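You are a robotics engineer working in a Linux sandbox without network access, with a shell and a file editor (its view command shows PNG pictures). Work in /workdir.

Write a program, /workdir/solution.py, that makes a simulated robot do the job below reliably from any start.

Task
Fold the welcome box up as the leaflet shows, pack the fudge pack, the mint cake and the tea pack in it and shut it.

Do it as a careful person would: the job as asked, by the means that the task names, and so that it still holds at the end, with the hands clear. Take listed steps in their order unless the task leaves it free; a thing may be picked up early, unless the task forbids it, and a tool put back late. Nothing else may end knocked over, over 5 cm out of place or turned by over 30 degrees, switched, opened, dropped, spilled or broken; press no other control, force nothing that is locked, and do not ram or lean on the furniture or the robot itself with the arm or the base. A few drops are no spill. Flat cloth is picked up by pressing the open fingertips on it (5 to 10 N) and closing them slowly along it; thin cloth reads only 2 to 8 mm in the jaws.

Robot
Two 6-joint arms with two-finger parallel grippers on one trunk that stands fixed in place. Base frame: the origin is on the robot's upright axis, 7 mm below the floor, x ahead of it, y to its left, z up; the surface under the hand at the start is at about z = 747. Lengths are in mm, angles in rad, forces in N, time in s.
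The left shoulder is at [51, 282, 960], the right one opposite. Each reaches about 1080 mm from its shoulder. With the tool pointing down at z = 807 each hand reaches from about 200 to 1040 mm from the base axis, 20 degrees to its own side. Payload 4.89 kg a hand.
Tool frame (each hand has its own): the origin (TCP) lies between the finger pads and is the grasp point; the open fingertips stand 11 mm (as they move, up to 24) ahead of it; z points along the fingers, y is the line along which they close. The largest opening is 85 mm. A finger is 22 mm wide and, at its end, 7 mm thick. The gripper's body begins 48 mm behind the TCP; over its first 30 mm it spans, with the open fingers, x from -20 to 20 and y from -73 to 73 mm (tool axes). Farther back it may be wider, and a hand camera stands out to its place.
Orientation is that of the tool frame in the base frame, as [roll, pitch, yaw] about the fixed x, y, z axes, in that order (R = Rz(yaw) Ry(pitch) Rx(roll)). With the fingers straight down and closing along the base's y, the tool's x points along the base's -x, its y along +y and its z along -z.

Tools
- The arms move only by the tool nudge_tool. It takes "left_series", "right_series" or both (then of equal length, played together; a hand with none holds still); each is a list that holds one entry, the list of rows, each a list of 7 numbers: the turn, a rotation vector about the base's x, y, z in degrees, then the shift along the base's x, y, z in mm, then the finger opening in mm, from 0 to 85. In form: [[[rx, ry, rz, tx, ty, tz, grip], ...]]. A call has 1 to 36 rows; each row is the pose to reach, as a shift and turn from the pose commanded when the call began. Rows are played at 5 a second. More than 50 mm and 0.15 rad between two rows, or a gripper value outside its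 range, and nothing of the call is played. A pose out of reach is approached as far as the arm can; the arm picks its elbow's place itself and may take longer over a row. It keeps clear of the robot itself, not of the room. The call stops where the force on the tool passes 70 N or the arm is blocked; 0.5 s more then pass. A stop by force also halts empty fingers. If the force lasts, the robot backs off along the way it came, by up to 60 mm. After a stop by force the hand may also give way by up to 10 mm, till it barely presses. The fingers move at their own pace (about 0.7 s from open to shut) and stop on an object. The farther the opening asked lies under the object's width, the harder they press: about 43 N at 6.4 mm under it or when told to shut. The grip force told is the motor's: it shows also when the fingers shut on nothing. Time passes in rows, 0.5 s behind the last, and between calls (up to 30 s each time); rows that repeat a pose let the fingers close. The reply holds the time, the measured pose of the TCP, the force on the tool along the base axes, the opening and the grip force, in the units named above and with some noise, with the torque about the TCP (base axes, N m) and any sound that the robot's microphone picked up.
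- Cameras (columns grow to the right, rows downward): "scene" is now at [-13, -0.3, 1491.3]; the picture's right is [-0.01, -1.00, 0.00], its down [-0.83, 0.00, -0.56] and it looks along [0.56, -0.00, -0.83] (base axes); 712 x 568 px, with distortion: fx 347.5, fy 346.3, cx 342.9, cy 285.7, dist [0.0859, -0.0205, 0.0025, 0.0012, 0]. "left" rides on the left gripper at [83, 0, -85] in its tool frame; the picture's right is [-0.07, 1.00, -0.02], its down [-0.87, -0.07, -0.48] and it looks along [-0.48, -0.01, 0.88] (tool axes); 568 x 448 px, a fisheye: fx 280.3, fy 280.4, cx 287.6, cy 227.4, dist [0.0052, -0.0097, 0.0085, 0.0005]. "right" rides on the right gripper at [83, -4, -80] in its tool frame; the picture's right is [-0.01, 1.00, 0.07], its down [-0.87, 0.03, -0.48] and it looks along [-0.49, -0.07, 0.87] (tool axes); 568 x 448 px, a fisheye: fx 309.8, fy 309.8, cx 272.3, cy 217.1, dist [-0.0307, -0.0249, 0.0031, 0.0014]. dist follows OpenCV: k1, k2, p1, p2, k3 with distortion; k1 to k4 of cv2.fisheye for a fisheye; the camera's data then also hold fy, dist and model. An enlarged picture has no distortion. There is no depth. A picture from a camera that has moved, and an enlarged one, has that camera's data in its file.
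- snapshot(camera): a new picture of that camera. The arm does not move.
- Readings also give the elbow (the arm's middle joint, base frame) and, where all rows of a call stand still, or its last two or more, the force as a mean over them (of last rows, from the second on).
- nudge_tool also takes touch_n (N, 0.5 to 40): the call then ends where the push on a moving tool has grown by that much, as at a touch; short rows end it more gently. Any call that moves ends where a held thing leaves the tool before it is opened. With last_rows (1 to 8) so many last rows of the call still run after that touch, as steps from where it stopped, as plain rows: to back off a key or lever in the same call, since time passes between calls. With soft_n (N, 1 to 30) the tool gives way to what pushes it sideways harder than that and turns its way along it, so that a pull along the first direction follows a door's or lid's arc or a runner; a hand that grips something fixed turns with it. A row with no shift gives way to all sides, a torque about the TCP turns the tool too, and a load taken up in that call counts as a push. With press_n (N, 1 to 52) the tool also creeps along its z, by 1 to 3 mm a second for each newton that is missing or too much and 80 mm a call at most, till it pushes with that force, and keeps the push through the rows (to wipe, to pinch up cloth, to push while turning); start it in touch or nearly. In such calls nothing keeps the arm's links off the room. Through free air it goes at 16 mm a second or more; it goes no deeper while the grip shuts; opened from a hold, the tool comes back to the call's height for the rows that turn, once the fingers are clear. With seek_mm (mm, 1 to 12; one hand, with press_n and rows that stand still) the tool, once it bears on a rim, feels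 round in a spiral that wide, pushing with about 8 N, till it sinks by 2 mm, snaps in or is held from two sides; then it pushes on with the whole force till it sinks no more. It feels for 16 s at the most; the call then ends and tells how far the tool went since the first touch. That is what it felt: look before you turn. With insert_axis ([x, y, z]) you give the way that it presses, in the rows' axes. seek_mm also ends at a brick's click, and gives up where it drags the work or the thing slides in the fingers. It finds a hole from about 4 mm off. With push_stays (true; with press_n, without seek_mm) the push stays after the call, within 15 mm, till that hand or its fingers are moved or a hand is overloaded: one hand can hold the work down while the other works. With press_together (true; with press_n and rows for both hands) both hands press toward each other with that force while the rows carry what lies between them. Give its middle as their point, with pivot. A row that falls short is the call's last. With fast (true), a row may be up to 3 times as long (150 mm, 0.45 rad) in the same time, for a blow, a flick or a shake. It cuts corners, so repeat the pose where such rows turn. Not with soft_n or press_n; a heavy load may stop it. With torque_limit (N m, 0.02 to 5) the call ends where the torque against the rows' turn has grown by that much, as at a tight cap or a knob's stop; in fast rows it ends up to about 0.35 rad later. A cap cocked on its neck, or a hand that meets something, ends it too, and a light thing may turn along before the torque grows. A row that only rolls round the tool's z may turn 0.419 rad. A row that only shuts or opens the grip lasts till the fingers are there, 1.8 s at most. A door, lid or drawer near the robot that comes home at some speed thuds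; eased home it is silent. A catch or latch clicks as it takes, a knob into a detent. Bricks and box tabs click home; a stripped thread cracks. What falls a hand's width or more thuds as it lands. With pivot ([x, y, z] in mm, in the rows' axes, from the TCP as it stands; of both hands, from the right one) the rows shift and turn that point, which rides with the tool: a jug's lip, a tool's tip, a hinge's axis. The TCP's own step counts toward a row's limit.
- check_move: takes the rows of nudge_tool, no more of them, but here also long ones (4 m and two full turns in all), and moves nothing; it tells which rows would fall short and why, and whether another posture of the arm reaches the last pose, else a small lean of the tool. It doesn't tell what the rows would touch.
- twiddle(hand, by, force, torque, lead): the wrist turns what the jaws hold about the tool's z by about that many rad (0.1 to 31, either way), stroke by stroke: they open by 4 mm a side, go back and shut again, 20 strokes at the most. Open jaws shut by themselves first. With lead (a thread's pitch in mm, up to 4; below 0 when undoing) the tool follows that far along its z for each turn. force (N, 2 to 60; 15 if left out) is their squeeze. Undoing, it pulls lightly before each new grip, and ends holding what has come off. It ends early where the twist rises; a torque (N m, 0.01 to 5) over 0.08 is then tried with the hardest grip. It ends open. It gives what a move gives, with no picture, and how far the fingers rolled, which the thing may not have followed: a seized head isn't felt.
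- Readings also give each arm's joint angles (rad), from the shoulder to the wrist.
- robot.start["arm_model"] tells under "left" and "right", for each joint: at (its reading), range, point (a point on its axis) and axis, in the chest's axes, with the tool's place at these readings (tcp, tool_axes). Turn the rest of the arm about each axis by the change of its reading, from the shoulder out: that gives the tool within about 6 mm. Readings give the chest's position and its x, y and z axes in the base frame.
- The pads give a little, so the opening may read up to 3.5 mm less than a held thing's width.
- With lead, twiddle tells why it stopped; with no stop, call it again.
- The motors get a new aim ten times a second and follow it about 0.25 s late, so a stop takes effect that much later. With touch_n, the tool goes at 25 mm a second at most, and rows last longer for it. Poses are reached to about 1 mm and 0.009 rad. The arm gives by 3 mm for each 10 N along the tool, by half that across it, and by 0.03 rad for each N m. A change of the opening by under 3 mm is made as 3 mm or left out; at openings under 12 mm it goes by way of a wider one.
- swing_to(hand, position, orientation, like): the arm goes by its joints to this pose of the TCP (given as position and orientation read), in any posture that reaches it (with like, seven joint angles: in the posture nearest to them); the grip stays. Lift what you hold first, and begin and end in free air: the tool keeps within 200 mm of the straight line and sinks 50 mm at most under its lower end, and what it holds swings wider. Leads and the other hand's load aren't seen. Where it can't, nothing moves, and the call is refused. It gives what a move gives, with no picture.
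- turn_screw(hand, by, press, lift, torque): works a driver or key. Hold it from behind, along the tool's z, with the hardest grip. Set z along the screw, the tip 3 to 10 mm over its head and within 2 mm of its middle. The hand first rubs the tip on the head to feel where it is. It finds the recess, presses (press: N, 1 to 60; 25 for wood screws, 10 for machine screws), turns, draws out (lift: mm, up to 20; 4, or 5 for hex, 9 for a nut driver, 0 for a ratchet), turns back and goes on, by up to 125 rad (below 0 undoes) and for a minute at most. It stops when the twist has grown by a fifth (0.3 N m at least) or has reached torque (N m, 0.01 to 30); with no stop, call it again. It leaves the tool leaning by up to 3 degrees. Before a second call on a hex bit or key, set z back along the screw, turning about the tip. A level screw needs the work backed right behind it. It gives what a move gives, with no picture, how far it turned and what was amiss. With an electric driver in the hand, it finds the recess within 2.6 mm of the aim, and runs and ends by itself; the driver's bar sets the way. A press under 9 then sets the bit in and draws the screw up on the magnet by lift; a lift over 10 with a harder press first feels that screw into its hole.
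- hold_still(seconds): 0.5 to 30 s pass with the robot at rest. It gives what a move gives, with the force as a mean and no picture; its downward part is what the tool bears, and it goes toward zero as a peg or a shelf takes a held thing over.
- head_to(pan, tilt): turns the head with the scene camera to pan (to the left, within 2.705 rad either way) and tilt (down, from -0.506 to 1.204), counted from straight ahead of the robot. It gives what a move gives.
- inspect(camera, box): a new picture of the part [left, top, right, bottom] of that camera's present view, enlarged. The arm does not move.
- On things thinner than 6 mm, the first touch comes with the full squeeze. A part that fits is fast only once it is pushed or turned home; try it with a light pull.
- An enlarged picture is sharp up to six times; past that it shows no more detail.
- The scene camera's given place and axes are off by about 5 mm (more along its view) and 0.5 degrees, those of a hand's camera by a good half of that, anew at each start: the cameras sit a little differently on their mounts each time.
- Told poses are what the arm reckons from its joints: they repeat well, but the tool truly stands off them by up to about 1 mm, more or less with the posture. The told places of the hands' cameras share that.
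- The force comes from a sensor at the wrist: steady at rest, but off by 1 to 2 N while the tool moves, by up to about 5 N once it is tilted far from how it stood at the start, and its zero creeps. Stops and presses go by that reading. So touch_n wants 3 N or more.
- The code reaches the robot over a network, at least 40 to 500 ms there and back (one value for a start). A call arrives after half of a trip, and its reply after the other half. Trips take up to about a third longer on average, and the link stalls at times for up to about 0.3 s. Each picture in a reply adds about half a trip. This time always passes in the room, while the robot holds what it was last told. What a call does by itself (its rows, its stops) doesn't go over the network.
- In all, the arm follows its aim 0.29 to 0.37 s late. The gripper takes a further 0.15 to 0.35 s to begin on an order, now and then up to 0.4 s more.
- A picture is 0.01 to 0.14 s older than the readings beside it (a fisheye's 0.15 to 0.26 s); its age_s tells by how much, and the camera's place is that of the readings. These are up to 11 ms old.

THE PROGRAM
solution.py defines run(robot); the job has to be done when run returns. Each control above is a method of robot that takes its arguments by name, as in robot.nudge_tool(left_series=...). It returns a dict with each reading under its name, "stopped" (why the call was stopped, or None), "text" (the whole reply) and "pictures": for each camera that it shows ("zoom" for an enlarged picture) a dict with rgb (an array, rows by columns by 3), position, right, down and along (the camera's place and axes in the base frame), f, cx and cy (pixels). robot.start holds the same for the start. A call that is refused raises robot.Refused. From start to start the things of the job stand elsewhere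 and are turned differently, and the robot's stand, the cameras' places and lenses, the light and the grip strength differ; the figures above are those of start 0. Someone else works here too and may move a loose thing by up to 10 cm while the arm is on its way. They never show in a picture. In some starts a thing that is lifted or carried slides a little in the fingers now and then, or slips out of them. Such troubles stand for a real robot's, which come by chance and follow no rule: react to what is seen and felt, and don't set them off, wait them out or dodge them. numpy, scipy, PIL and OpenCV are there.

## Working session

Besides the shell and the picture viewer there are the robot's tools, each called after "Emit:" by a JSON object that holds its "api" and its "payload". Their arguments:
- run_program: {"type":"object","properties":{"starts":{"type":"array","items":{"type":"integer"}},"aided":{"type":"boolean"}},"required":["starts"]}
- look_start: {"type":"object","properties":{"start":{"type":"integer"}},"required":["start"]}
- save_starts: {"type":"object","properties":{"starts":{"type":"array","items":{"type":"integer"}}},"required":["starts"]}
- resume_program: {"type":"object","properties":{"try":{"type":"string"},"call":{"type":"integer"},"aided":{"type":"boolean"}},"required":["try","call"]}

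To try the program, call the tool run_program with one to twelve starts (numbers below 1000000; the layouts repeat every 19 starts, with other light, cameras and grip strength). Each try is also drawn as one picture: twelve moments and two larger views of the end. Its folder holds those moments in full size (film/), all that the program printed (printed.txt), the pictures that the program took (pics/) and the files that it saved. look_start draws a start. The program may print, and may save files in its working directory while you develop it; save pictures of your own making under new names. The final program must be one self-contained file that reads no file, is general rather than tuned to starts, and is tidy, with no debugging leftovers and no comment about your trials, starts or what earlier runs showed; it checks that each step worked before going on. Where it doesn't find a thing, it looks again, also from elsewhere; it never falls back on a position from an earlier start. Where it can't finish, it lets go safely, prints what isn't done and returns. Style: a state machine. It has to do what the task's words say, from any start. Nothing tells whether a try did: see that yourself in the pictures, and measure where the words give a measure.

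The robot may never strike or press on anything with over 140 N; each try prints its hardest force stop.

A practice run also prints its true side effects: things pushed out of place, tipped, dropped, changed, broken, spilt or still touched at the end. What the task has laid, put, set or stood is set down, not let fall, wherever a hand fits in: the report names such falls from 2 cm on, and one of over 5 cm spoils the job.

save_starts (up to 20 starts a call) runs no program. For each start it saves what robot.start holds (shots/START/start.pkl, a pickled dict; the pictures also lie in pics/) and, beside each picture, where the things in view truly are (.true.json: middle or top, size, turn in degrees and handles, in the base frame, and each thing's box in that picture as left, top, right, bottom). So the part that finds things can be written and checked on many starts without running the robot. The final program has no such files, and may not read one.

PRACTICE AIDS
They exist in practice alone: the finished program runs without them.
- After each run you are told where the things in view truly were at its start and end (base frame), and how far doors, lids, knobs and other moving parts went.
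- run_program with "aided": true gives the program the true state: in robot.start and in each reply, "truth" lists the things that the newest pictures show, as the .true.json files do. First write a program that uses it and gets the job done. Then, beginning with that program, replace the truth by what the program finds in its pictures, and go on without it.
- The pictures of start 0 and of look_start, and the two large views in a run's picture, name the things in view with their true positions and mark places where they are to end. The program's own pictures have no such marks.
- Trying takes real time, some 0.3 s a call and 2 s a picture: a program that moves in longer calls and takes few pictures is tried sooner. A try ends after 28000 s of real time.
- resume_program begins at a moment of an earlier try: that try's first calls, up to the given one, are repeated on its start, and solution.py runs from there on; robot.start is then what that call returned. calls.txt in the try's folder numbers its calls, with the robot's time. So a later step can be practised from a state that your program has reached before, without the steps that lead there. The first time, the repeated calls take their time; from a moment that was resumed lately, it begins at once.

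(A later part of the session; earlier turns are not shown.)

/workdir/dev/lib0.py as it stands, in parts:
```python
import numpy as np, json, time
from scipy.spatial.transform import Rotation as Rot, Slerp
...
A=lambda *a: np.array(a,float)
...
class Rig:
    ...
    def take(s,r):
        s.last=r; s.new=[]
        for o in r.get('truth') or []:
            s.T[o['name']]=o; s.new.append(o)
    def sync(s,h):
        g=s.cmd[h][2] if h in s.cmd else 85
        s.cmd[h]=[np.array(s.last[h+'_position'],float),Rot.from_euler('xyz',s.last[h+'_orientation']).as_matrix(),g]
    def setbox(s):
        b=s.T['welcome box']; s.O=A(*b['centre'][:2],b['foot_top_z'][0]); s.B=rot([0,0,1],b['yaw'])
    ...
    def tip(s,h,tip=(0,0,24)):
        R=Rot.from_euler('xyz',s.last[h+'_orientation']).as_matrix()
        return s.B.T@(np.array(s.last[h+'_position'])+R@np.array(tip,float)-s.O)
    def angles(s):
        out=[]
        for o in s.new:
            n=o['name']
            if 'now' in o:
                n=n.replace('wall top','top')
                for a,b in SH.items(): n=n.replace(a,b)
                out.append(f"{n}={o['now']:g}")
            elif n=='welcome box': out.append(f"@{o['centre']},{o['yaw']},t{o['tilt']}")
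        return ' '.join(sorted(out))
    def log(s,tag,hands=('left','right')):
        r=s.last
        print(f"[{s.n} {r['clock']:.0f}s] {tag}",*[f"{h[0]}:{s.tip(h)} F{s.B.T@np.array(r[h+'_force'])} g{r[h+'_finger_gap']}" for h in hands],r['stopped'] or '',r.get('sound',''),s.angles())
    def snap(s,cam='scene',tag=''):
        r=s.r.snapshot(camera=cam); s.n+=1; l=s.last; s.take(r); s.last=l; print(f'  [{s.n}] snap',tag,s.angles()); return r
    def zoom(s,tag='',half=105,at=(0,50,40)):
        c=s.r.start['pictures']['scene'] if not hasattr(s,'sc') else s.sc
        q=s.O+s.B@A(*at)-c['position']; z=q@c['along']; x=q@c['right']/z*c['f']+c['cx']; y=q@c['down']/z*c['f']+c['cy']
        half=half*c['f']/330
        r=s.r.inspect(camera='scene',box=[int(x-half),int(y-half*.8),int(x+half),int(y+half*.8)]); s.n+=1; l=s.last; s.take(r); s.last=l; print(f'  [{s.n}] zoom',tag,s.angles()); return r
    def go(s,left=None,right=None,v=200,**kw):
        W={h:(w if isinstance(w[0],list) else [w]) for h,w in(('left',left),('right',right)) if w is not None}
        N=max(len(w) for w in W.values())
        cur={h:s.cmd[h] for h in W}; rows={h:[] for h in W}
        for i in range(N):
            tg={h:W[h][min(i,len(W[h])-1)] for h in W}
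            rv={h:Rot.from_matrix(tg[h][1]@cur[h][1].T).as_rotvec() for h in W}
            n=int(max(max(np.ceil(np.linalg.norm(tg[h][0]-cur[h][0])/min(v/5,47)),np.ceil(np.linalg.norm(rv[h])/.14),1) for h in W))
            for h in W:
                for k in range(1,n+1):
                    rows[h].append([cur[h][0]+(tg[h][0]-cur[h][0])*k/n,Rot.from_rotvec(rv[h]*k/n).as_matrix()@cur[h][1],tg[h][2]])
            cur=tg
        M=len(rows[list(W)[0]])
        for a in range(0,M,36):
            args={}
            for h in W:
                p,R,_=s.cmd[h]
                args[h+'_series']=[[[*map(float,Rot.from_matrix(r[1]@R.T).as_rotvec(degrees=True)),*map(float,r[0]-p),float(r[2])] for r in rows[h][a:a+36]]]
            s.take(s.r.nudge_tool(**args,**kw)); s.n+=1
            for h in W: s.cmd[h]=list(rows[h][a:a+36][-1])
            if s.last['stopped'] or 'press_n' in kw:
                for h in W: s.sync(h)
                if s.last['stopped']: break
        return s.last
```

```bash
cd /workdir; d=$(ls -d runs/* | tail -1); cat $d/printed.txt; ls $d/pics
```

```text
clock: 3.1
left_position: [511.4, 39.8, 815.9]
left_orientation: [3.138, 0.524, 1.601]
left_force: [-0.6, 0.3, 0.9]
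left_ft_torque: [0.09, 0.03, 0.09]
left_finger_gap: 0.0
left_grip_force: 31.0
left_joint angles: [0.264, 0.464, 0.0, 2.112, 2.745, 1.073, -1.234]
left_elbow: [242.0, 363.9, 1340.1]
right_position: [522.5, -262.0, 819.4]
right_orientation: [-3.142, -0.002, -3.107]
right_force: [0.5, -0.2, 0.3]
right_ft_torque: [0.04, 0.07, 0.01]
right_finger_gap: 0.0
right_grip_force: 30.5
right_joint angles: [0.051, 0.297, 0.0, 2.166, 2.461, 1.571, 0.017]
right_elbow: [182.7, -407.1, 1366.9]
left joints allow a turn about the tool's z of: [1.745, -4.189]
right joints allow a turn about the tool's z of: [2.967, -2.967]
chest position: [0.2, 0.1, 960.1]
chest axes: [[1.0, 0.0, -0.0001], [0.0, 1.0, 0.0], [0.0001, 0.0, 1.0]]
head pan, tilt: [-0.056, 0.913]
dict_keys(['stopped', 'text', 'clock', 'left_position', 'left_orientation', 'left_force', 'left_ft_torque', 'left_finger_gap', 'left_grip_force', 'left_joint angles', 'left_elbow', 'right_position', 'right_orientation', 'right_force', 'right_ft_torque', 'right_finger_gap', 'right_grip_force', 'right_joint angles', 'right_elbow', "left joints allow a turn about the tool's z of", "right joints allow a turn about the tool's z of", 'chest position', 'chest axes', 'head pan, tilt', 'truth', 'pictures']) dict_keys([]) 2.666883945465088
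[1 3s] over l:[-29.8  -0.1  60.1] F[-0.3 -0.6  0.9] g0.0 r:[260.2   0.4  60.4] F[0.2 0.5 0.3] g0.0   @[513.0, -2.0, 736.0],-88.0,t0 B=-0 F=0 LBe=0 LFe=-0 Linner=0 Louter=0 Ltop=0 RBe=0 Rinner=0 Router=0 Rtop=0
clock: 6.2
left_position: [511.8, 40.1, 764.2]
left_orientation: [3.14, 0.524, 1.604]
left_force: [-0.9, 0.1, 1.8]
left_ft_torque: [0.08, -0.05, 0.13]
left_finger_gap: 0.0
left_grip_force: 28.2
left_joint angles: [0.264, 0.59, 0.0, 2.119, 2.878, 1.073, -1.232]
left_elbow: [287.0, 351.9, 1312.8]
right_position: [522.5, -262.0, 819.3]
right_orientation: [3.142, -0.002, -3.105]
right_force: [0.2, -0.1, 0.1]
right_ft_torque: [0.01, 0.03, 0.01]
right_finger_gap: 0.0
right_grip_force: 30.5
right_joint angles: [0.051, 0.297, 0.0, 2.166, 2.461, 1.571, 0.014]
right_elbow: [184.0, -407.0, 1366.1]
left joints allow a turn about the tool's z of: [1.745, -4.189]
chest position: [0.1, 0.1, 960.1]
chest axes: [[1.0, 0.0, 0.0], [0.0, 1.0, 0.0], [0.0, 0.0, 1.0]]
head pan, tilt: [-0.056, 0.913]
stopped in row 2 (left hand): the force on the tool changed by as much as was asked; the commanded pose now lies on the row's line, as far along as the tool got
[2 6s] hold l:[-30.1   0.3   8.4] F[-0.1 -0.9  1.8] g0.0 r:[260.2   0.4  60.3] F[0.1 0.2 0.1] g0.0 stopped in row 2 (left hand): the force on the tool changed by as much as was asked; the commanded pose now lies on the row's line, as far along as the tool got  @[513.0, -2.0, 736.0],-88.0,t0 B=-0 F=0 LBe=0 LFe=0 Linner=-0 Louter=0 Ltop=-0 RBe=0 Rinner=-0 Router=0 Rtop=-0
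[3 10s] table l:[-30.1   0.2   8.4] F[-0.3 -1.   1.5] g0.0 r:[260.2   0.1   0.3] F[0.3 0.1 0.7] g0.0 stopped in row 2 (right hand): the force on the tool changed by as much as was asked; the commanded pose now lies on the row's line, as far along as the tool got  @[513.0, -2.0, 736.0],-88.0,t0 B=-0 F=0 LBe=0 LFe=0 Louter=0 Ltop=-0 RBe=0 RFe=0 Rinner=-0 Router=0 Rtop=-0
[4 10s] up l:[-30.1   0.2   8.4] F[-0.2 -1.4  1.7] g0.0 r:[260.4   0.3   2.5] F[ 0.4 -0.   0.4] g0.0   @[513.0, -2.0, 736.0],-88.0,t0 B=-0 F=0 LBe=0 LFe=0 Louter=0 Ltop=-0 RBe=0 RFe=0 Rinner=-0 Router=0 Rtop=-0
[5 11s] near l:[-30.    0.2   8.4] F[ 0.3 -1.1  1.8] g0.0 r:[247.3   0.2   2.5] F[0.3 0.1 0.1] g0.0   @[513.0, -2.0, 736.0],-88.0,t0 B=-0 F=0 LBe=0 LFe=0 Louter=0 Ltop=-0 RBe=0 RFe=0 Rinner=-0 Router=0 Rtop=-0
[6 14s] edge l:[-30.1   0.1   8.5] F[-0.4 -1.   1.3] g0.0 r:[239.2   0.2   2.9] F[ 0.4 -0.1  0.2] g0.0 stopped in row 10 (right hand): the force on the tool changed by as much as was asked; the commanded pose now lies on the row's line, as far along as the tool got  @[513.0, -2.0, 736.0],-88.0,t0 B=-0 F=0 LBe=0 LFe=0 Louter=0 Ltop=-0 RBe=0 RFe=0 Rinner=-0 Router=0 Rtop=-0
  [7] zoom  @[513.0, -2.0, 736.0],-88.0,t0 B=-0 F=0 LBe=0 LFe=0 Louter=0 Ltop=-0 RBe=0 RFe=0 Rinner=-0 Router=0 Rtop=-0
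[8 15s] lift l:[-30.1   0.2   8.5] F[-0.3 -1.2  1.1] g0.0 r:[239.4   0.2   4.8] F[0.5 0.3 0.1] g0.0   @[513.0, -2.0, 736.0],-88.0,t0 B=-0 F=0 LBe=0 LFe=0 Louter=0 Ltop=-0 RBe=0 RFe=0 Rinner=-0 Router=0 Rtop=-0
  [9] snap  @[513.0, -2.0, 736.0],-88.0,t0 B=-0 F=0 LBe=0 LFe=0 Louter=0 Ltop=-0 RBe=0 RFe=0 Rinner=-0 Router=0 Rtop=-0
[10 16s] lift l:[-30.1   0.2   8.5] F[-0.1 -1.1  1.2] g0.0 r:[239.3   0.3   8.1] F[ 0.4  0.2 -0.3] g0.0   @[513.0, -2.0, 736.0],-88.0,t0 B=-0 F=0 LBe=0 LFe=0 Louter=0 Ltop=-0 RBe=0 RFe=0 Rinner=-0 Router=0 Rtop=-0
  [11] snap  @[513.0, -2.0, 736.0],-88.0,t0 B=-0 F=0 LBe=0 LFe=0 Louter=0 Ltop=-0 RBe=0 RFe=0 Rinner=-0 Router=0 Rtop=-0
[12 17s] lift l:[-30.1   0.2   8.5] F[-0.2 -0.8  1. ] g0.0 r:[239.5   0.5  11.5] F[0.2 0.2 0.1] g0.0   @[513.0, -2.0, 736.0],-88.0,t0 B=-0 F=0 LBe=0 LFe=0 Louter=0 Ltop=-0 RBe=0 RFe=0 Rinner=-0 Router=0 Rtop=-0
  [13] snap  @[513.0, -2.0, 736.0],-88.0,t0 B=-0 F=0 LBe=0 LFe=0 Louter=0 Ltop=-0 RBe=0 RFe=0 Rinner=-0 Router=0 Rtop=-0
[14 18s] lift l:[-30.1   0.2   8.5] F[-0.3 -0.7  0.8] g0.0 r:[238.2   0.2  16.6] F[ 0.2 -0.1 -0.1] g0.0   @[513.0, -2.0, 736.0],-88.0,t0 B=-0 F=0 LBe=0 LFe=0 Louter=0 Ltop=-0 RBe=0 RFe=0 Rinner=-0 Router=0 Rtop=-0
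  [15] snap  @[513.0, -2.0, 736.0],-88.0,t0 B=-0 F=0 LBe=0 LFe=0 Louter=0 Ltop=-0 RBe=0 RFe=0 Rinner=-0 Router=0 Rtop=-0
[16 19s] lift l:[-30.1   0.2   8.5] F[-0.2 -1.   0.9] g0.0 r:[237.2   0.2  23.4] F[ 0.1  0.1 -0.2] g0.0   @[513.0, -2.0, 736.0],-88.0,t0 B=-0 F=0 LBe=0 LFe=0 Louter=0 Ltop=-0 RBe=0 RFe=0 Rinner=-0 Router=0 Rtop=-0
  [17] snap  @[513.0, -2.0, 736.0],-88.0,t0 B=-0 F=0 LBe=0 LFe=0 Louter=0 Ltop=-0 RBe=0 RFe=0 Rinner=-0 Router=0 Rtop=-0
  [18] zoom  @[513.0, -2.0, 736.0],-88.0,t0 B=-0 F=0 LBe=0 LFe=0 Louter=0 Ltop=-0 RBe=0 RFe=0 Rinner=-0 Router=0 Rtop=-0
31.22533082962036
000_left.json
000_left.png
000_right.json
000_right.png
000_scene.json
000_scene.png
009_zoom.json
009_zoom.png
011_scene.json
011_scene.png
013_scene.json
013_scene.png
015_scene.json
015_scene.png
017_scene.json
017_scene.png
019_scene.json
019_scene.png
020_zoom.json
020_zoom.png
```

```bash
cd /workdir; python3 - <<'E'
s=open('dev/lib0.py').read()
s=s.replace("r['stopped'] or ''","(r['stopped'] or '')[:70]").replace("out.append(f\"{n}={o['now']:g}\")","out.append(f\"{n}={o['now']:g}\" if o['now'] else '')").replace("' '.join(sorted(out))","' '.join(sorted(o for o in out if o))").replace("f\"@{o['centre']},{o['yaw']},t{o['tilt']}\"","'@%d,%d,%d,%d,t%d'%(*o['centre'],o['yaw'],o['tilt'])")
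s+='''
    def rel(s,h,d,g=None):
        p,R,g0=s.cmd[h]; return [p+s.B@A(*d),R,g0 if g is None else g]
def run(robot):
    try: main(robot)
    except Exception:
        import traceback; print(traceback.format_exc())
    print(' '*3000)
'''
open('dev/lib0.py','w').write(s)
E
cat > dev/last.sh <<'E'
d=$(ls -d /workdir/runs/* | sort -V | tail -1); echo $d; sed 's/ *$//' $d/printed.txt; ls $d/pics | grep png | tr '\n' ' '
E
cat > dev/e1.py <<'E'
def main(robot):
    g=Rig(robot); g.setbox(); P=g.pose; R=('right',)
    zl=(0.5,0,-.866); X=(1,0,0); D=(0,0,-1)
    g.go(left=P((-50,20,30),zl,(-1,0,0)),right=P((50,-142,30),D,X))
    g.go(left=P((-50,20,-10),zl,(-1,0,0)),touch_n=5); g.go(left=g.rel('left',(0,0,-3)));g.log('hold')
    g.go(right=P((50,-142,-10),D,X),touch_n=3); g.log('table',R)
    w=g.tip('right')[2]
    g.go(right=P((50,-140,w+.7),D,X)); 
    g.go(right=P((50,-125,w+.7),D,X),touch_n=3,v=8); g.log('edge',R)
    v0=g.tip('right')[1]
    def arc(th,I=0.7,down=0):
        t=np.radians(th); L=63-I
        return P((50,v0+63-L*np.cos(t)-1.5*np.sin(t),w+.7+L*np.sin(t)+1.5*(1-np.cos(t))-down),D,X)
    for th in (0,3,6,10,15,20,25,30,35,40,45):
        g.go(right=arc(th),v=20); g.log(f'lift {th}',R)
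    g.zoom()
    def push(th,r=45):
        t=np.radians(th)
        if th<=90: return P((50,v0+63-63*np.cos(t)-1.5*np.sin(t),max(2,r*np.sin(t)-10)),D,X)
        return P((50,v0+63-r*np.cos(t)-1.5*np.sin(t),w+1.5+r*np.sin(t)-1.5*np.cos(t)),D,X)
    g.go(right=[arc(45,0,8)]+[push(t) for t in(40,30,20,10,0)]); g.log('rel',R)
    for top in (60,90,110,130):
        g.go(right=[arc(t,0.3,min(t/3,15)) for t in range(0,61,5)]+[push(t) for t in range(60,top+1,10)]); g.log(f'top {top}',R)
        g.go(right=[push(t) for t in range(top,-1,-10)]); g.log('rel',R)
        g.take(robot.hold_still(seconds=10)); g.log('wait',R)
    g.zoom()
E
cat dev/lib0.py dev/e1.py > solution.py
```

```text
(no output)
```

Emit:
{"api": "run_program", "payload": {"starts": [16], "aided": true}}

```text
start 16: the program ran to its end; ended at 94 s after 32 calls; force stops 0; side effects: welcome box is still touched; picture: runs/004_start16/film.png
truly, at the start (base frame, mm): welcome box middle [513.0, -2.0, 736.0], turned -88.0 degrees; fudge pack middle [722.0, -291.0, 746.0], turned 165.0 degrees; welcome box inside top [517.0, -2.0, 738.0], turned -88.0 degrees; mint cake middle [629.0, 321.0, 743.0], turned 12.0 degrees; tea pack middle [743.0, -182.0, 747.0], turned 103.0 degrees; welcome box left lid wing middle [699.0, 120.0, 736.0], turned to 0.0 degrees (shut 90.0, open 0.0); welcome box left back ear middle [602.0, 129.0, 736.0], turned to 0.0 degrees (shut 90.0, open 0.0); welcome box left inner wall middle [506.0, 202.0, 736.0], turned to 0.0 degrees (shut 90.0, open 0.0); welcome box left wall top middle [507.0, 167.0, 736.0], turned to 0.0 degrees (shut 90.0, open 0.0); welcome box left outer wall middle [508.0, 132.0, 736.0], turned to 0.0 degrees (shut 90.0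, open 0.0); welcome box lid middle [702.0, 4.0, 736.0], turned to -0.0 degrees (shut 90.0, open 0.0); welcome box right inner wall middle [520.0, -206.0, 736.0], turned to 0.0 degrees (shut 90.0, open 0.0); box leaflet middle [979.0, 89.0, 868.0], turned -81.0 degrees; welcome box tuck flap middle [792.0, 7.0, 736.0], turned to -0.0 degrees (shut 90.0, open 0.0); welcome box back wall middle [608.0, 1.0, 736.0], turned to -0.0 degrees (shut 90.0, open 0.0); welcome box right back ear middle [611.0, -128.0, 736.0], turned to 0.0 degrees (shut 90.0, open 0.0)
truly, at the end (base frame, mm): welcome box middle [515.0, -2.0, 736.0], turned -87.0 degrees; fudge pack middle [722.0, -291.0, 746.0], turned 165.0 degrees; welcome box inside top [519.0, -2.0, 738.0], turned -87.0 degrees; mint cake middle [629.0, 321.0, 743.0], turned 12.0 degrees; tea pack middle [743.0, -182.0, 747.0], turned 103.0 degrees; welcome box front wall middle [419.0, -7.0, 736.0], turned to -0.0 degrees (shut 90.0, open 0.0); welcome box left outer wall middle [509.0, 133.0, 736.0], turned to -0.0 degrees (shut 90.0, open 0.0); welcome box right front ear middle [426.0, -135.0, 736.0], turned to -0.0 degrees (shut 90.0, open 0.0); welcome box back wall middle [610.0, 2.0, 736.0], turned to -0.0 degrees (shut 90.0, open 0.0); welcome box left back ear middle [603.0, 130.0, 736.0], turned to 0.0 degrees (shut 90.0, open 0.0); welcome box left wall top middle [507.0, 167.0, 736.0], turned to -0.0 degrees (shut 90.0, open 0.0); welcome box left front ear middle [415.0, 122.0, 736.0], turned to -0.0 degrees (shut 90.0, open 0.0); welcome box left inner wall middle [506.0, 202.0, 736.0], turned to 0.0 degrees (shut 90.0, open 0.0); welcome box right outer wall middle [521.0, -137.0, 736.0], turned to -0.0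 degrees (shut 90.0, open 0.0); welcome box left lid wing middle [700.0, 122.0, 736.0], turned to 0.0 degrees (shut 90.0, open 0.0); welcome box lid middle [704.0, 6.0, 736.0], turned to 0.0 degrees (shut 90.0, open 0.0)
truly, parts that move: welcome box left lid wing turns from 90 (shut) to 0 (open) degrees: 0 at the start, 0 to 0 on the way, 0 at the end; welcome box left back ear turns from 90 (shut) to 0 (open) degrees: 0 at the start, 0 to 0 on the way, 0 at the end; welcome box left inner wall turns from 90 (shut) to 0 (open) degrees: 0 at the start, 0 to 0 on the way, 0 at the end; welcome box left wall top turns from 90 (shut) to 0 (open) degrees: 0 at the start, 0 to 0 on the way, -0 at the end; welcome box left outer wall turns from 90 (shut) to 0 (open) degrees: 0 at the start, 0 to 0 on the way, -0 at the end; welcome box lid turns from 90 (shut) to 0 (open) degrees: -0 at the start, -0 to -0 on the way, 0 at the end; welcome box right inner wall turns from 90 (shut) to 0 (open) degrees: 0 at the start, 0 to 0 on the way, 0 at the end; welcome box tuck flap turns from 90 (shut) to 0 (open) degrees: -0 at the start, -0 to -0 on the way, -0 at the end
```

```bash
sh /workdir/dev/last.sh
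```

```text
/workdir/runs/004_start16
[3 6s] hold l:[-50.   19.9   8.2] F[-0.3 -2.4  8.8] g0.0 r:[  50.2 -142.1   29.8] F[0.2 0.4 0.3] g0.0   @513,-2,736,-88,t0
[4 8s] table r:[  49.9 -142.4  -10.1] F[ 0.1 -0.1  0.6] g0.0   @513,-2,736,-88,t0
[6 10s] edge r:[  50.8 -137.6   -9.9] F[ 0.2 -0.2  0.5] g0.0 stopped in row 4 (right hand): the force on the tool changed by as muc  @514,-2,736,-87,t0
[7 11s] lift 0 r:[  49.5 -137.7   -8.8] F[0.2 0.1 0. ] g0.0   @514,-2,736,-87,t0
[8 12s] lift 3 r:[  49.6 -137.8   -5.8] F[-0.1  0.2 -0.3] g0.0   @514,-2,736,-87,t0
[9 13s] lift 6 r:[  49.5 -136.7   -2.7] F[-0.2 -0.2  0.1] g0.0   @514,-2,736,-87,t0
[10 14s] lift 10 r:[  49.6 -136.6    1.8] F[0.  0.2 0.2] g0.0   @514,-2,736,-87,t0
[11 15s] lift 15 r:[  49.6 -135.6    7. ] F[-0.2 -0.1  0.3] g0.0   @514,-2,736,-87,t0
[12 16s] lift 20 r:[  49.6 -134.5   12.4] F[ 0.2  0.3 -0.2] g0.0   @514,-2,736,-87,t0
[13 17s] lift 25 r:[  49.2 -132.6   17.5] F[0.1 0.1 0.1] g0.0   @514,-2,736,-87,t0
[14 18s] lift 30 r:[  48.6 -130.2   21.6] F[ 0.5 -0.4  0. ] g0.0   @514,-2,736,-87,t0
[15 19s] lift 35 r:[  49.  -126.8   26.9] F[-0.  -0.2  0.2] g0.0   @514,-2,736,-87,t0
[16 20s] lift 40 r:[  49.3 -123.7   31.3] F[ 0.2 -0.  -0.1] g0.0   @514,-2,736,-87,t0
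[17 21s] lift 45 r:[  49.6 -120.2   35.9] F[-0.2  0.2  0.1] g0.0   @514,-2,736,-87,t0
  [18] zoom  @514,-2,736,-87,t0
[19 23s] rel r:[  49.  -137.8    1.8] F[-0.2 -0.1  0.2] g0.0   @515,-2,736,-87,t0
[20 27s] top 60 r:[  49.1 -107.9   28.8] F[ 0.3 -0.4  0.2] g0.0   @515,-2,736,-87,t0
[21 29s] rel r:[  49.2 -137.8    2.2] F[ 0.2 -0.   0.4] g0.0   @515,-2,736,-87,t0
[21 39s] wait r:[  49.2 -137.8    2.2] F[0.1 0.2 0.5] g0.0   @515,-2,736,-87,t0
[22 43s] top 90 r:[ 49.  -76.4  35.3] F[0. 0. 0.] g0.0   @515,-2,736,-87,t0
[23 46s] rel r:[  49.  -137.9    2.1] F[0.3 0.3 0.5] g0.0   @515,-2,736,-87,t0
[23 57s] wait r:[  49.  -137.8    2.2] F[0.  0.2 0.3] g0.0   @515,-2,736,-87,t0
[24 61s] top 110 r:[ 49.5 -61.2  34.7] F[-0.1 -0.2 -0.1] g0.0   @515,-2,736,-87,t0
[25 64s] rel r:[  49.3 -138.1    2.5] F[-0.1  0.2  0.1] g0.0   @515,-2,736,-87,t0
[25 75s] wait r:[  49.4 -137.9    2.5] F[-0.2  0.4  0.2] g0.0   @515,-2,736,-87,t0
[26 80s] top 130 r:[ 48.8 -47.2  27.2] F[-0.3  0.2 -0.1] g0.0   @515,-2,736,-87,t0
[27 83s] rel r:[  49.1 -138.1    2.1] F[-0.  -0.2  0.1] g0.0   @515,-2,736,-87,t0
[27 94s] wait r:[  49.1 -138.     2.2] F[0.3 0.1 0. ] g0.0   @515,-2,736,-87,t0
  [28] zoom  @515,-2,736,-87,t0

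000_left.png 000_right.png 000_scene.png 022_zoom.png 044_zoom.png 
```

```bash
cd /workdir; python3 - <<'E'
s=open('dev/e1.py').read()
s=s.replace("""    g.go(right=P((50,-142,-10),D,X),touch_n=3); g.log('table',R)
    w=g.tip('right')[2]
""","    w=0.3\n").replace("seconds=10","seconds=5")
open('dev/e1.py','w').write(s)
E
cat dev/lib0.py dev/e1.py > solution.py
```

```text
(no output)
```

Emit:
{"api": "run_program", "payload": {"starts": [16], "aided": true}}

```text
start 16: the program ran to its end; ended at 72 s after 31 calls; force stops 0; side effects: welcome box is still touched; welcome box front is still touched; picture: runs/005_start16/film.png
truly, at the start (base frame, mm): welcome box middle [513.0, -2.0, 736.0], turned -88.0 degrees; fudge pack middle [722.0, -291.0, 746.0], turned 165.0 degrees; welcome box inside top [517.0, -2.0, 738.0], turned -88.0 degrees; mint cake middle [629.0, 321.0, 743.0], turned 12.0 degrees; tea pack middle [743.0, -182.0, 747.0], turned 103.0 degrees; welcome box left lid wing middle [699.0, 120.0, 736.0], turned to 0.0 degrees (shut 90.0, open 0.0); welcome box left back ear middle [602.0, 129.0, 736.0], turned to 0.0 degrees (shut 90.0, open 0.0); welcome box left inner wall middle [506.0, 202.0, 736.0], turned to 0.0 degrees (shut 90.0, open 0.0); welcome box left wall top middle [507.0, 167.0, 736.0], turned to 0.0 degrees (shut 90.0, open 0.0); welcome box left outer wall middle [508.0, 132.0, 736.0], turned to 0.0 degrees (shut 90.0, open 0.0); welcome box lid middle [702.0, 4.0, 736.0], turned to -0.0 degrees (shut 90.0, open 0.0); welcome box right inner wall middle [520.0, -206.0, 736.0], turned to 0.0 degrees (shut 90.0, open 0.0); box leaflet middle [979.0, 89.0, 868.0], turned -81.0 degrees; welcome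 box tuck flap middle [792.0, 7.0, 736.0], turned to -0.0 degrees (shut 90.0, open 0.0); welcome box back wall middle [608.0, 1.0, 736.0], turned to -0.0 degrees (shut 90.0, open 0.0); welcome box right back ear middle [611.0, -128.0, 736.0], turned to 0.0 degrees (shut 90.0, open 0.0)
truly, at the end (base frame, mm): welcome box middle [511.0, -3.0, 737.0], turned -89.0 degrees; fudge pack middle [722.0, -291.0, 746.0], turned 165.0 degrees; welcome box inside top [515.0, -3.0, 738.0], turned -89.0 degrees; mint cake middle [629.0, 321.0, 743.0], turned 12.0 degrees; tea pack middle [743.0, -182.0, 747.0], turned 103.0 degrees; welcome box front wall middle [416.0, -5.0, 736.0], turned to -0.2 degrees (shut 90.0, open 0.0); welcome box left outer wall middle [508.0, 132.0, 737.0], turned to 0.0 degrees (shut 90.0, open 0.0); welcome box right front ear middle [420.0, -134.0, 736.0], turned to 0.0 degrees (shut 90.0, open 0.0); welcome box left back ear middle [603.0, 128.0, 737.0], turned to 0.0 degrees (shut 90.0, open 0.0); welcome box back wall middle [607.0, -1.0, 736.0], turned to 0.0 degrees (shut 90.0, open 0.0); welcome box left wall top middle [508.0, 167.0, 737.0], turned to -0.0 degrees (shut 90.0, open 0.0); welcome box left front ear middle [414.0, 123.0, 737.0], turned to 0.0 degrees (shut 90.0, open 0.0); welcome box left inner wall middle [507.0, 201.0, 737.0], turned to -0.0 degrees (shut 90.0, open 0.0); welcome box right outer wall middle [514.0, -138.0, 736.0], turned to 0.0 degrees (shut 90.0, open 0.0); welcome box right wall top middle [515.0, -173.0, 736.0], turned to -0.0 degrees (shut 90.0, open 0.0); welcome box left lid wing middle [699.0, 117.0, 736.0], turned to 0.0 degrees (shut 90.0, open 0.0)
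truly, parts that move: welcome box left lid wing turns from 90 (shut) to 0 (open) degrees: 0 at the start, 0 to 0 on the way, 0 at the end; welcome box left back ear turns from 90 (shut) to 0 (open) degrees: 0 at the start, 0 to 0 on the way, 0 at the end; welcome box left inner wall turns from 90 (shut) to 0 (open) degrees: 0 at the start, 0 to 0 on the way, -0 at the end; welcome box left wall top turns from 90 (shut) to 0 (open) degrees: 0 at the start, 0 to 0 on the way, -0 at the end; welcome box left outer wall turns from 90 (shut) to 0 (open) degrees: 0 at the start, 0 to 0 on the way, 0 at the end; welcome box lid turns from 90 (shut) to 0 (open) degrees: -0 at the start, -0 to -0 on the way, -0 at the end; welcome box right inner wall turns from 90 (shut) to 0 (open) degrees: 0 at the start, 0 to 0 on the way, -0 at the end; welcome box tuck flap turns from 90 (shut) to 0 (open) degrees: -0 at the start, -0 to -0 on the way, -0 at the end
```

```bash
sh /workdir/dev/last.sh
```

```text
/workdir/runs/005_start16
[3 6s] hold l:[-50.4  20.1   8.2] F[-0.8 -2.6  9.2] g0.0 r:[  50.2 -142.5   30.2] F[ 0.2 -0.   0.3] g0.0   @513,-3,736,-88,t0
[5 9s] edge r:[  49.9 -130.2    2.9] F[0.8 1.4 4.3] g0.0 stopped in row 8 (right hand): the force on the tool changed by as muc  @513,-3,736,-88,t0
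[6 10s] lift 0 r:[  50.2 -130.1    2.1] F[ 1.7 -0.1  9. ] g0.0   @513,-3,736,-88,t0 F=-0.1
[7 11s] lift 3 r:[  50.1 -130.8    3. ] F[0.5 0.9 2. ] g0.0   @513,-3,736,-88,t0 F=-0.1
[8 11s] lift 6 r:[  49.9 -131.4    6.2] F[-0.  -0.2  0.2] g0.0   @513,-3,736,-88,t0 F=-0.1
[9 12s] lift 10 r:[  50.1 -130.6   10.3] F[-0.2 -0.1 -0.2] g0.0   @513,-3,736,-88,t0 F=-0.1
[10 14s] lift 15 r:[  50.2 -129.3   15.1] F[-0.1  0.1 -0.4] g0.0   @513,-3,736,-88,t0 F=-0.1
[11 15s] lift 20 r:[  50.4 -127.7   20.7] F[0.2 0.1 0.2] g0.0   @513,-3,736,-88,t0 F=-0.1
[12 16s] lift 25 r:[  50.5 -126.3   25.8] F[ 0.4 -0.1 -0.2] g0.0   @513,-3,736,-88,t0 F=-0.1
[13 17s] lift 30 r:[  50.4 -124.2   30.6] F[ 0.3 -0.2  0.2] g0.0   @513,-3,736,-88,t0 F=-0.1
[14 18s] lift 35 r:[  49.9 -120.5   35.2] F[ 0.1 -0.   0.3] g0.0   @513,-3,736,-88,t0 F=-0.1
[15 19s] lift 40 r:[  50.  -117.3   39.5] F[0.  0.4 0.2] g0.0   @513,-3,736,-88,t0 F=-0.1
[16 20s] lift 45 r:[  50.5 -114.4   43.5] F[ 0.2  0.1 -0.1] g0.0   @513,-3,736,-88,t0 F=-0.1
  [17] zoom  @513,-3,736,-88,t0 F=-0.1
[18 22s] rel r:[  49.5 -129.9    2.6] F[0.8 3.7 6.4] g0.0   @512,-3,736,-88,t0 F=-0.1
[19 25s] top 60 r:[  50.3 -101.5   27.6] F[0.  0.2 0.8] g0.0   @512,-3,736,-88,t0
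[20 28s] rel r:[  49.5 -129.9    2.7] F[1.2 3.5 7. ] g0.0   @512,-3,736,-88,t0 F=-0.1
[20 33s] wait r:[  49.5 -130.     2.7] F[1.  3.4 7.1] g0.0   @512,-3,736,-88,t0 F=-0.1
[21 37s] top 90 r:[ 50.  -70.5  32.9] F[-0.3 -0.2  0. ] g0.0   @512,-3,736,-88,t0
[22 40s] rel r:[  49.8 -129.5    2.8] F[1.6 3.5 7.4] g0.0   @512,-3,736,-88,t0 F=-0.2
[22 45s] wait r:[  49.8 -129.6    2.8] F[1.6 3.1 7.3] g0.0   @512,-3,736,-88,t0 F=-0.2
[23 50s] top 110 r:[ 50.5 -55.   43. ] F[ 0.3 -0.2  0.3] g0.0   @512,-3,736,-88,t0
[24 53s] rel r:[  50.  -129.8    3. ] F[-1.   3.4  7. ] g0.0   @512,-3,736,-89,t0 F=-0.2
[24 58s] wait r:[  50.  -129.9    2.9] F[-0.5  3.3  7.2] g0.0   @512,-3,736,-89,t0 F=-0.2
[25 63s] top 130 r:[ 50.3 -40.7  35.2] F[-0.2 -0.2  0.5] g0.0   @512,-3,736,-89,t0
[26 67s] rel r:[  49.6 -130.3    3. ] F[0.4 3.2 5.8] g0.0   @511,-3,737,-89,t0 F=-0.2
[26 72s] wait r:[  49.6 -130.4    2.9] F[0.6 2.8 6. ] g0.0   @511,-3,737,-89,t0 F=-0.2
  [27] zoom  @511,-3,737,-89,t0 F=-0.2

000_left.png 000_right.png 000_scene.png 020_zoom.png 043_zoom.png 
```

```bash
cd /workdir; python3 - <<'E'
s=open('dev/lib0.py').read()
s=s.replace("""            for h in W: s.cmd[h]=list(rows[h][a:a+36][-1])
            if s.last['stopped'] or 'press_n' in kw:
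                for h in W: s.sync(h)
                if s.last['stopped']: break
""","""            old={h:s.cmd[h] for h in W}
            for h in W: s.cmd[h]=list(rows[h][a:a+36][-1])
            if s.last['stopped'] or 'press_n' in kw:
                m=re.search(r'row (\\d+)',s.last['stopped'] or '')
                for h in W:
                    if m and "row's line" in s.last['stopped']:
                        rr=[old[h]]+rows[h][a:a+36]; best=None; q=np.array(s.last[h+'_position'])
                        for k in range(max(0,int(m[1])-4),min(int(m[1]),len(rr)-1)):
                            d=rr[k+1][0]-rr[k][0]; f=np.clip((q-rr[k][0])@d/(d@d+1e-9),0,1); e=np.linalg.norm(rr[k][0]+f*d-q)
                            if best is None or e<=best[0]: best=(e,[rr[k][0]+f*d,Rot.from_rotvec(f*Rot.from_matrix(rr[k+1][1]@rr[k][1].T).as_rotvec()).as_matrix()@rr[k][1],rr[k+1][2]])
                        s.cmd[h]=best[1]
                    else: s.sync(h)
                if s.last['stopped']: break
""").replace("json, time","json, time, re")
open('dev/lib0.py','w').write(s)
E
cat > dev/e1.py <<'E'
def look(g,cam,p,half=40):
    c=g.snap(cam)['pictures'][cam]; q=np.array(p)-c['position']; x,y,z=q@c['right'],q@c['down'],q@c['along']; r=np.hypot(x,y); t=np.arctan2(r,z)
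    x=x/r*t*c['f']+c['cx']; y=y/r*t*c['f']+c['cy']
    g.r.inspect(camera=cam,box=[int(x-half*1.25),int(y-half),int(x+half*1.25),int(y+half)])
def main(robot):
    g=Rig(robot); g.setbox(); P=g.pose; R=('right',)
    zl=(0.5,0,-.866); X=(1,0,0); D=(0,0,-1)
    g.go(left=P((0,0,150),(.87,0,-.5),(-1,0,0),85),right=P((70,0,130),D,X))
    look(g,'left',g.cmd['right'][0],55)
    g.go(left=P((60,0,30),zl,(-1,0,0)),right=P((225,0,30)))
    g.go(left=P((60,0,5),zl,(-1,0,0)),v=40);g.log('hold')
    for x,off in(((0,-1,0),7),(X,11)):
        g.go(right=P((225+off,0,10),D,x)); g.go(right=P((225+off,0,-0.5),D,x),v=20); g.log('on',R)
        for u in list(range(228,239))+[242]+list(range(238,230,-1)):
            g.go(right=P((u+off,0,-0.5),D,x)); g.log(f'{u}',R)
        for w in (2,5,9):
            g.go(right=P((u+off,0,w),D,x)); g.log(f'up',R)
        g.go(right=P((u+off+15,0,9),D,x)); g.log(f'off',R)
        g.go(right=P((u+off+15,0,30),D,x))
E
cat dev/lib0.py dev/e1.py > solution.py
```

```text
(no output)
```

Emit:
{"api": "run_program", "payload": {"starts": [16], "aided": true}}

```text
start 16: the program ran to its end; ended at 57 s after 59 calls; force stops 0; side effects: welcome box is still touched; picture: runs/006_start16/film.png
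truly, at the start (base frame, mm): welcome box middle [513.0, -2.0, 736.0], turned -88.0 degrees; fudge pack middle [722.0, -291.0, 746.0], turned 165.0 degrees; welcome box inside top [517.0, -2.0, 738.0], turned -88.0 degrees; mint cake middle [629.0, 321.0, 743.0], turned 12.0 degrees; tea pack middle [743.0, -182.0, 747.0], turned 103.0 degrees; welcome box left lid wing middle [699.0, 120.0, 736.0], turned to 0.0 degrees (shut 90.0, open 0.0); welcome box left back ear middle [602.0, 129.0, 736.0], turned to 0.0 degrees (shut 90.0, open 0.0); welcome box left inner wall middle [506.0, 202.0, 736.0], turned to 0.0 degrees (shut 90.0, open 0.0); welcome box left wall top middle [507.0, 167.0, 736.0], turned to 0.0 degrees (shut 90.0, open 0.0); welcome box left outer wall middle [508.0, 132.0, 736.0], turned to 0.0 degrees (shut 90.0, open 0.0); welcome box lid middle [702.0, 4.0, 736.0], turned to -0.0 degrees (shut 90.0, open 0.0); welcome box right inner wall middle [520.0, -206.0, 736.0], turned to 0.0 degrees (shut 90.0, open 0.0); box leaflet middle [979.0, 89.0, 868.0], turned -81.0 degrees; welcome box tuck flap middle [792.0, 7.0, 736.0], turned to -0.0 degrees (shut 90.0, open 0.0); welcome box back wall middle [608.0, 1.0, 736.0], turned to -0.0 degrees (shut 90.0, open 0.0); welcome box right back ear middle [611.0, -128.0, 736.0], turned to 0.0 degrees (shut 90.0, open 0.0)
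truly, at the end (base frame, mm): welcome box middle [513.0, -1.0, 736.0], turned -88.0 degrees; fudge pack middle [722.0, -291.0, 746.0], turned 165.0 degrees; welcome box inside top [517.0, -1.0, 738.0], turned -88.0 degrees; mint cake middle [629.0, 321.0, 743.0], turned 12.0 degrees; tea pack middle [743.0, -182.0, 747.0], turned 103.0 degrees; welcome box right inner wall middle [520.0, -205.0, 739.0], turned to 1.1 degrees (shut 90.0, open 0.0); welcome box right outer wall middle [518.0, -136.0, 737.0], turned to 0.4 degrees (shut 90.0, open 0.0); welcome box right wall top middle [519.0, -171.0, 737.0], turned to 1.2 degrees (shut 90.0, open 0.0); welcome box back wall middle [609.0, 2.0, 736.0], turned to 0.0 degrees (shut 90.0, open 0.0); welcome box front wall middle [418.0, -5.0, 736.0], turned to 0.0 degrees (shut 90.0, open 0.0); welcome box right back ear middle [612.0, -126.0, 736.0], turned to 0.0 degrees (shut 90.0, open 0.0); welcome box right front ear middle [423.0, -133.0, 736.0], turned to 0.0 degrees (shut 90.0, open 0.0); welcome box left outer wall middle [508.0, 134.0, 736.0], turned to 0.0 degrees (shut 90.0, open 0.0); welcome box lid middle [703.0, 5.0, 736.0], turned to -0.0 degrees (shut 90.0, open 0.0); welcome box left front ear middle [415.0, 124.0, 736.0], turned to 0.0 degrees (shut 90.0, open 0.0); welcome box right lid wing middle [708.0, -110.0, 736.0], turned to 0.0 degrees (shut 90.0, open 0.0)
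truly, parts that move: welcome box left lid wing turns from 90 (shut) to 0 (open) degrees: 0 at the start, 0 to 0 on the way, 0 at the end; welcome box left back ear turns from 90 (shut) to 0 (open) degrees: 0 at the start, 0 to 0 on the way, 0 at the end; welcome box left inner wall turns from 90 (shut) to 0 (open) degrees: 0 at the start, 0 to 0 on the way, 0 at the end; welcome box left wall top turns from 90 (shut) to 0 (open) degrees: 0 at the start, 0 to 0 on the way, 0 at the end; welcome box left outer wall turns from 90 (shut) to 0 (open) degrees: 0 at the start, 0 to 0 on the way, 0 at the end; welcome box lid turns from 90 (shut) to 0 (open) degrees: -0 at the start, -0 to -0 on the way, -0 at the end; welcome box right inner wall turns from 90 (shut) to 0 (open) degrees: 0 at the start, 0 to 1.6 on the way, 1.1 at the end; welcome box tuck flap turns from 90 (shut) to 0 (open) degrees: -0 at the start, -0 to -0 on the way, -0 at the end
```

```bash
sh /workdir/dev/last.sh
```

```text
/workdir/runs/006_start16
  [2] snap  @513,-2,736,-88,t0
[4 8s] hold l:[60.   0.6  8.4] F[-1.3 -2.7  9.9] g0.0 r:[225.1  -0.4  30.5] F[0.2 0.3 0. ] g0.0   @513,-3,736,-88,t0
[6 10s] on r:[232.3  -0.4   3.2] F[ 0.5 -1.3  8.3] g0.0   @513,-3,736,-88,t0
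[7 11s] 228 r:[233.3   0.1   3.2] F[-3.8 -0.4  7.9] g0.0   @513,-3,736,-88,t0
[8 12s] 229 r:[234.6   0.3   3. ] F[-3.8 -0.4  7.5] g0.0   @513,-3,736,-88,t0
[9 13s] 230 r:[234.9   0.3   3. ] F[-3.8 -1.   7.6] g0.0   @513,-3,736,-88,t0
[10 14s] 231 r:[236.5   0.5   2.9] F[-3.9 -0.6  7.8] g0.0   @513,-3,736,-88,t0
[11 14s] 232 r:[237.7   0.4   2.6] F[-4.1  0.   6.7] g0.0   @513,-3,736,-88,t0
[12 15s] 233 r:[238.    0.3   2.5] F[-4.   1.8  7.3] g0.0   @513,-3,736,-88,t0
[13 16s] 234 r:[239.4   0.3   2.1] F[-3.8  0.4  6.2] g0.0   @513,-3,736,-88,t0
[14 17s] 235 r:[242.2  -1.2   0.2] F[-0.8 -0.7  2.8] g0.0   @513,-3,736,-88,t0
[15 18s] 236 r:[242.5  -0.9   0.2] F[-0.4 -0.7  2.4] g0.0   @513,-3,736,-88,t0
[16 18s] 237 r:[243.6  -0.8   0.3] F[-1.4  0.6  2.8] g0.0   @513,-3,736,-88,t0
[17 19s] 238 r:[244.3  -0.9   0.3] F[-1.6  0.4  2.8] g0.0   @513,-3,736,-88,t0
[18 20s] 242 r:[248.8  -0.7   0.4] F[-1.7  0.5  2.5] g0.0   @513,-3,736,-88,t0
[19 21s] 238 r:[245.9  -0.1   0.2] F[ 1.7 -0.1  2.5] g0.0   @513,-3,736,-88,t0
[20 22s] 237 r:[245.6  -0.1   0.2] F[ 1.9 -0.4  3.2] g0.0   @513,-3,736,-88,t0
[21 23s] 236 r:[244.1  -0.2   0.2] F[ 1.8 -0.4  2.8] g0.0   @513,-3,736,-88,t0
[22 24s] 235 r:[243.1  -0.4   0.5] F[1.9 0.  2.8] g0.0   @513,-3,736,-88,t0
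[23 24s] 234 r:[241.8  -0.2   0.3] F[2.1 0.  2.8] g0.0   @513,-3,736,-88,t0
[24 25s] 233 r:[240.9   0.1   0.2] F[ 2.1 -0.5  2.8] g0.0   @513,-3,736,-88,t0
[25 26s] 232 r:[240.5   0.1   0.2] F[ 4.1 -0.4  3.2] g0.0   @513,-3,736,-88,t0
[26 27s] 231 r:[240.   -0.1   0.5] F[ 6.1 -0.4  3.1] g0.0   @513,-2,736,-88,t0
[27 28s] up r:[239.8   0.    2.4] F[ 4.5 -0.4  0. ] g0.0   @513,-2,736,-88,t0 Rinner=0.1 Router=0.7 Rtop=0.2
[28 29s] up r:[239.3   0.    5.2] F[3.9 0.3 0.5] g0.0   @513,-2,736,-88,t0 Rinner=0.6 Router=1.4 Rtop=0.8
[29 30s] up r:[239.1   0.    9.3] F[3.8 0.1 0.2] g0.0   @513,-2,736,-88,t0 Rinner=1.6 Router=2.3 Rtop=1.8
[30 31s] off r:[252.9  -0.5   9.4] F[-0.3  0.2  0.2] g0.0   @513,-2,736,-88,t0 Rinner=1.3 Router=0.4 Rtop=1.2
[33 36s] on r:[236.4  -0.5   3.1] F[ 0.9 -1.6  8.4] g0.0   @513,-2,736,-88,t0
[34 37s] 228 r:[237.6  -0.5   3.1] F[-3.8 -0.3  8. ] g0.0   @513,-2,736,-88,t0
[35 37s] 229 r:[238.8  -0.5   3.2] F[-4.1 -0.2  8.2] g0.0   @513,-2,736,-88,t0
[36 38s] 230 r:[239.2  -0.5   3.1] F[-4.3 -0.6  8.2] g0.0   @513,-2,736,-88,t0
[37 39s] 231 r:[240.5  -0.3   3.1] F[-3.9 -0.6  8.2] g0.0   @513,-2,736,-88,t0
[38 40s] 232 r:[242.   -0.1   3.1] F[-4.2 -0.2  8.2] g0.0   @513,-2,736,-88,t0
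[39 41s] 233 r:[242.4  -0.1   3.1] F[-4.2 -0.6  8.4] g0.0   @513,-2,736,-88,t0
[40 42s] 234 r:[243.9  -0.2   3. ] F[-4.2  0.   8.3] g0.0   @513,-2,736,-88,t0
[41 42s] 235 r:[244.4  -0.1   3. ] F[-4.3 -0.4  8.2] g0.0   @513,-2,736,-88,t0
[42 43s] 236 r:[247.6  -0.6   0.4] F[ 0.1 -1.2  2.6] g0.0   @513,-2,736,-88,t0
[43 44s] 237 r:[248.1  -0.7   0.4] F[-1.3  0.4  3.1] g0.0   @513,-2,736,-88,t0
[44 45s] 238 r:[248.3  -1.1   0.4] F[-1.6  0.4  2.9] g0.0   @513,-2,736,-88,t0
[45 46s] 242 r:[253.   -1.    0.3] F[-1.6  0.8  2.9] g0.0   @513,-2,736,-88,t0
[46 47s] 238 r:[250.   -1.    0.3] F[ 2.  -0.2  3.6] g0.0   @513,-2,736,-88,t0
[47 48s] 237 r:[248.7  -0.8   0.4] F[ 1.8 -0.1  3.5] g0.0   @513,-2,736,-88,t0
[48 48s] 236 r:[248.3  -0.8   0.4] F[ 2.  -0.1  3.5] g0.0   @513,-2,736,-88,t0
[49 49s] 235 r:[246.7  -0.7   0.2] F[ 1.8 -0.1  3.1] g0.0   @513,-2,736,-88,t0
[50 50s] 234 r:[246.1  -0.7   0.4] F[1.9 0.1 3.1] g0.0   @513,-2,736,-88,t0
[51 51s] 233 r:[244.7  -0.9   0.1] F[ 3.  -0.1  2.9] g0.0   @513,-2,736,-88,t0
[52 52s] 232 r:[244.6  -0.9   0.1] F[ 6.4 -0.6  3.4] g0.0   @513,-2,736,-88,t0
[53 53s] 231 r:[244.7  -0.9   0.1] F[ 6.5 -0.8  3.4] g0.0   @513,-2,736,-88,t0
[54 54s] up r:[244.2  -0.7   2. ] F[ 5.3 -0.2  0.3] g0.0   @513,-1,736,-88,t0 Router=0.7
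[55 54s] up r:[244.1  -0.7   4.6] F[5.8 0.5 0. ] g0.0   @513,-1,736,-88,t0 Rinner=0.2 Router=1.6 Rtop=0.3
[56 55s] up r:[244.1  -0.6   8.6] F[5.9 0.2 0.2] g0.0   @513,-1,736,-88,t0 Rinner=1.1 Router=2.3 Rtop=1.4
[57 56s] off r:[257.4  -0.7   9.5] F[-0.2  0.   0. ] g0.0   @513,-1,736,-88,t0 Rinner=1.1 Router=0.4 Rtop=1.2

000_left.png 000_right.png 000_scene.png 002_left.png 003_zoom.png 
```

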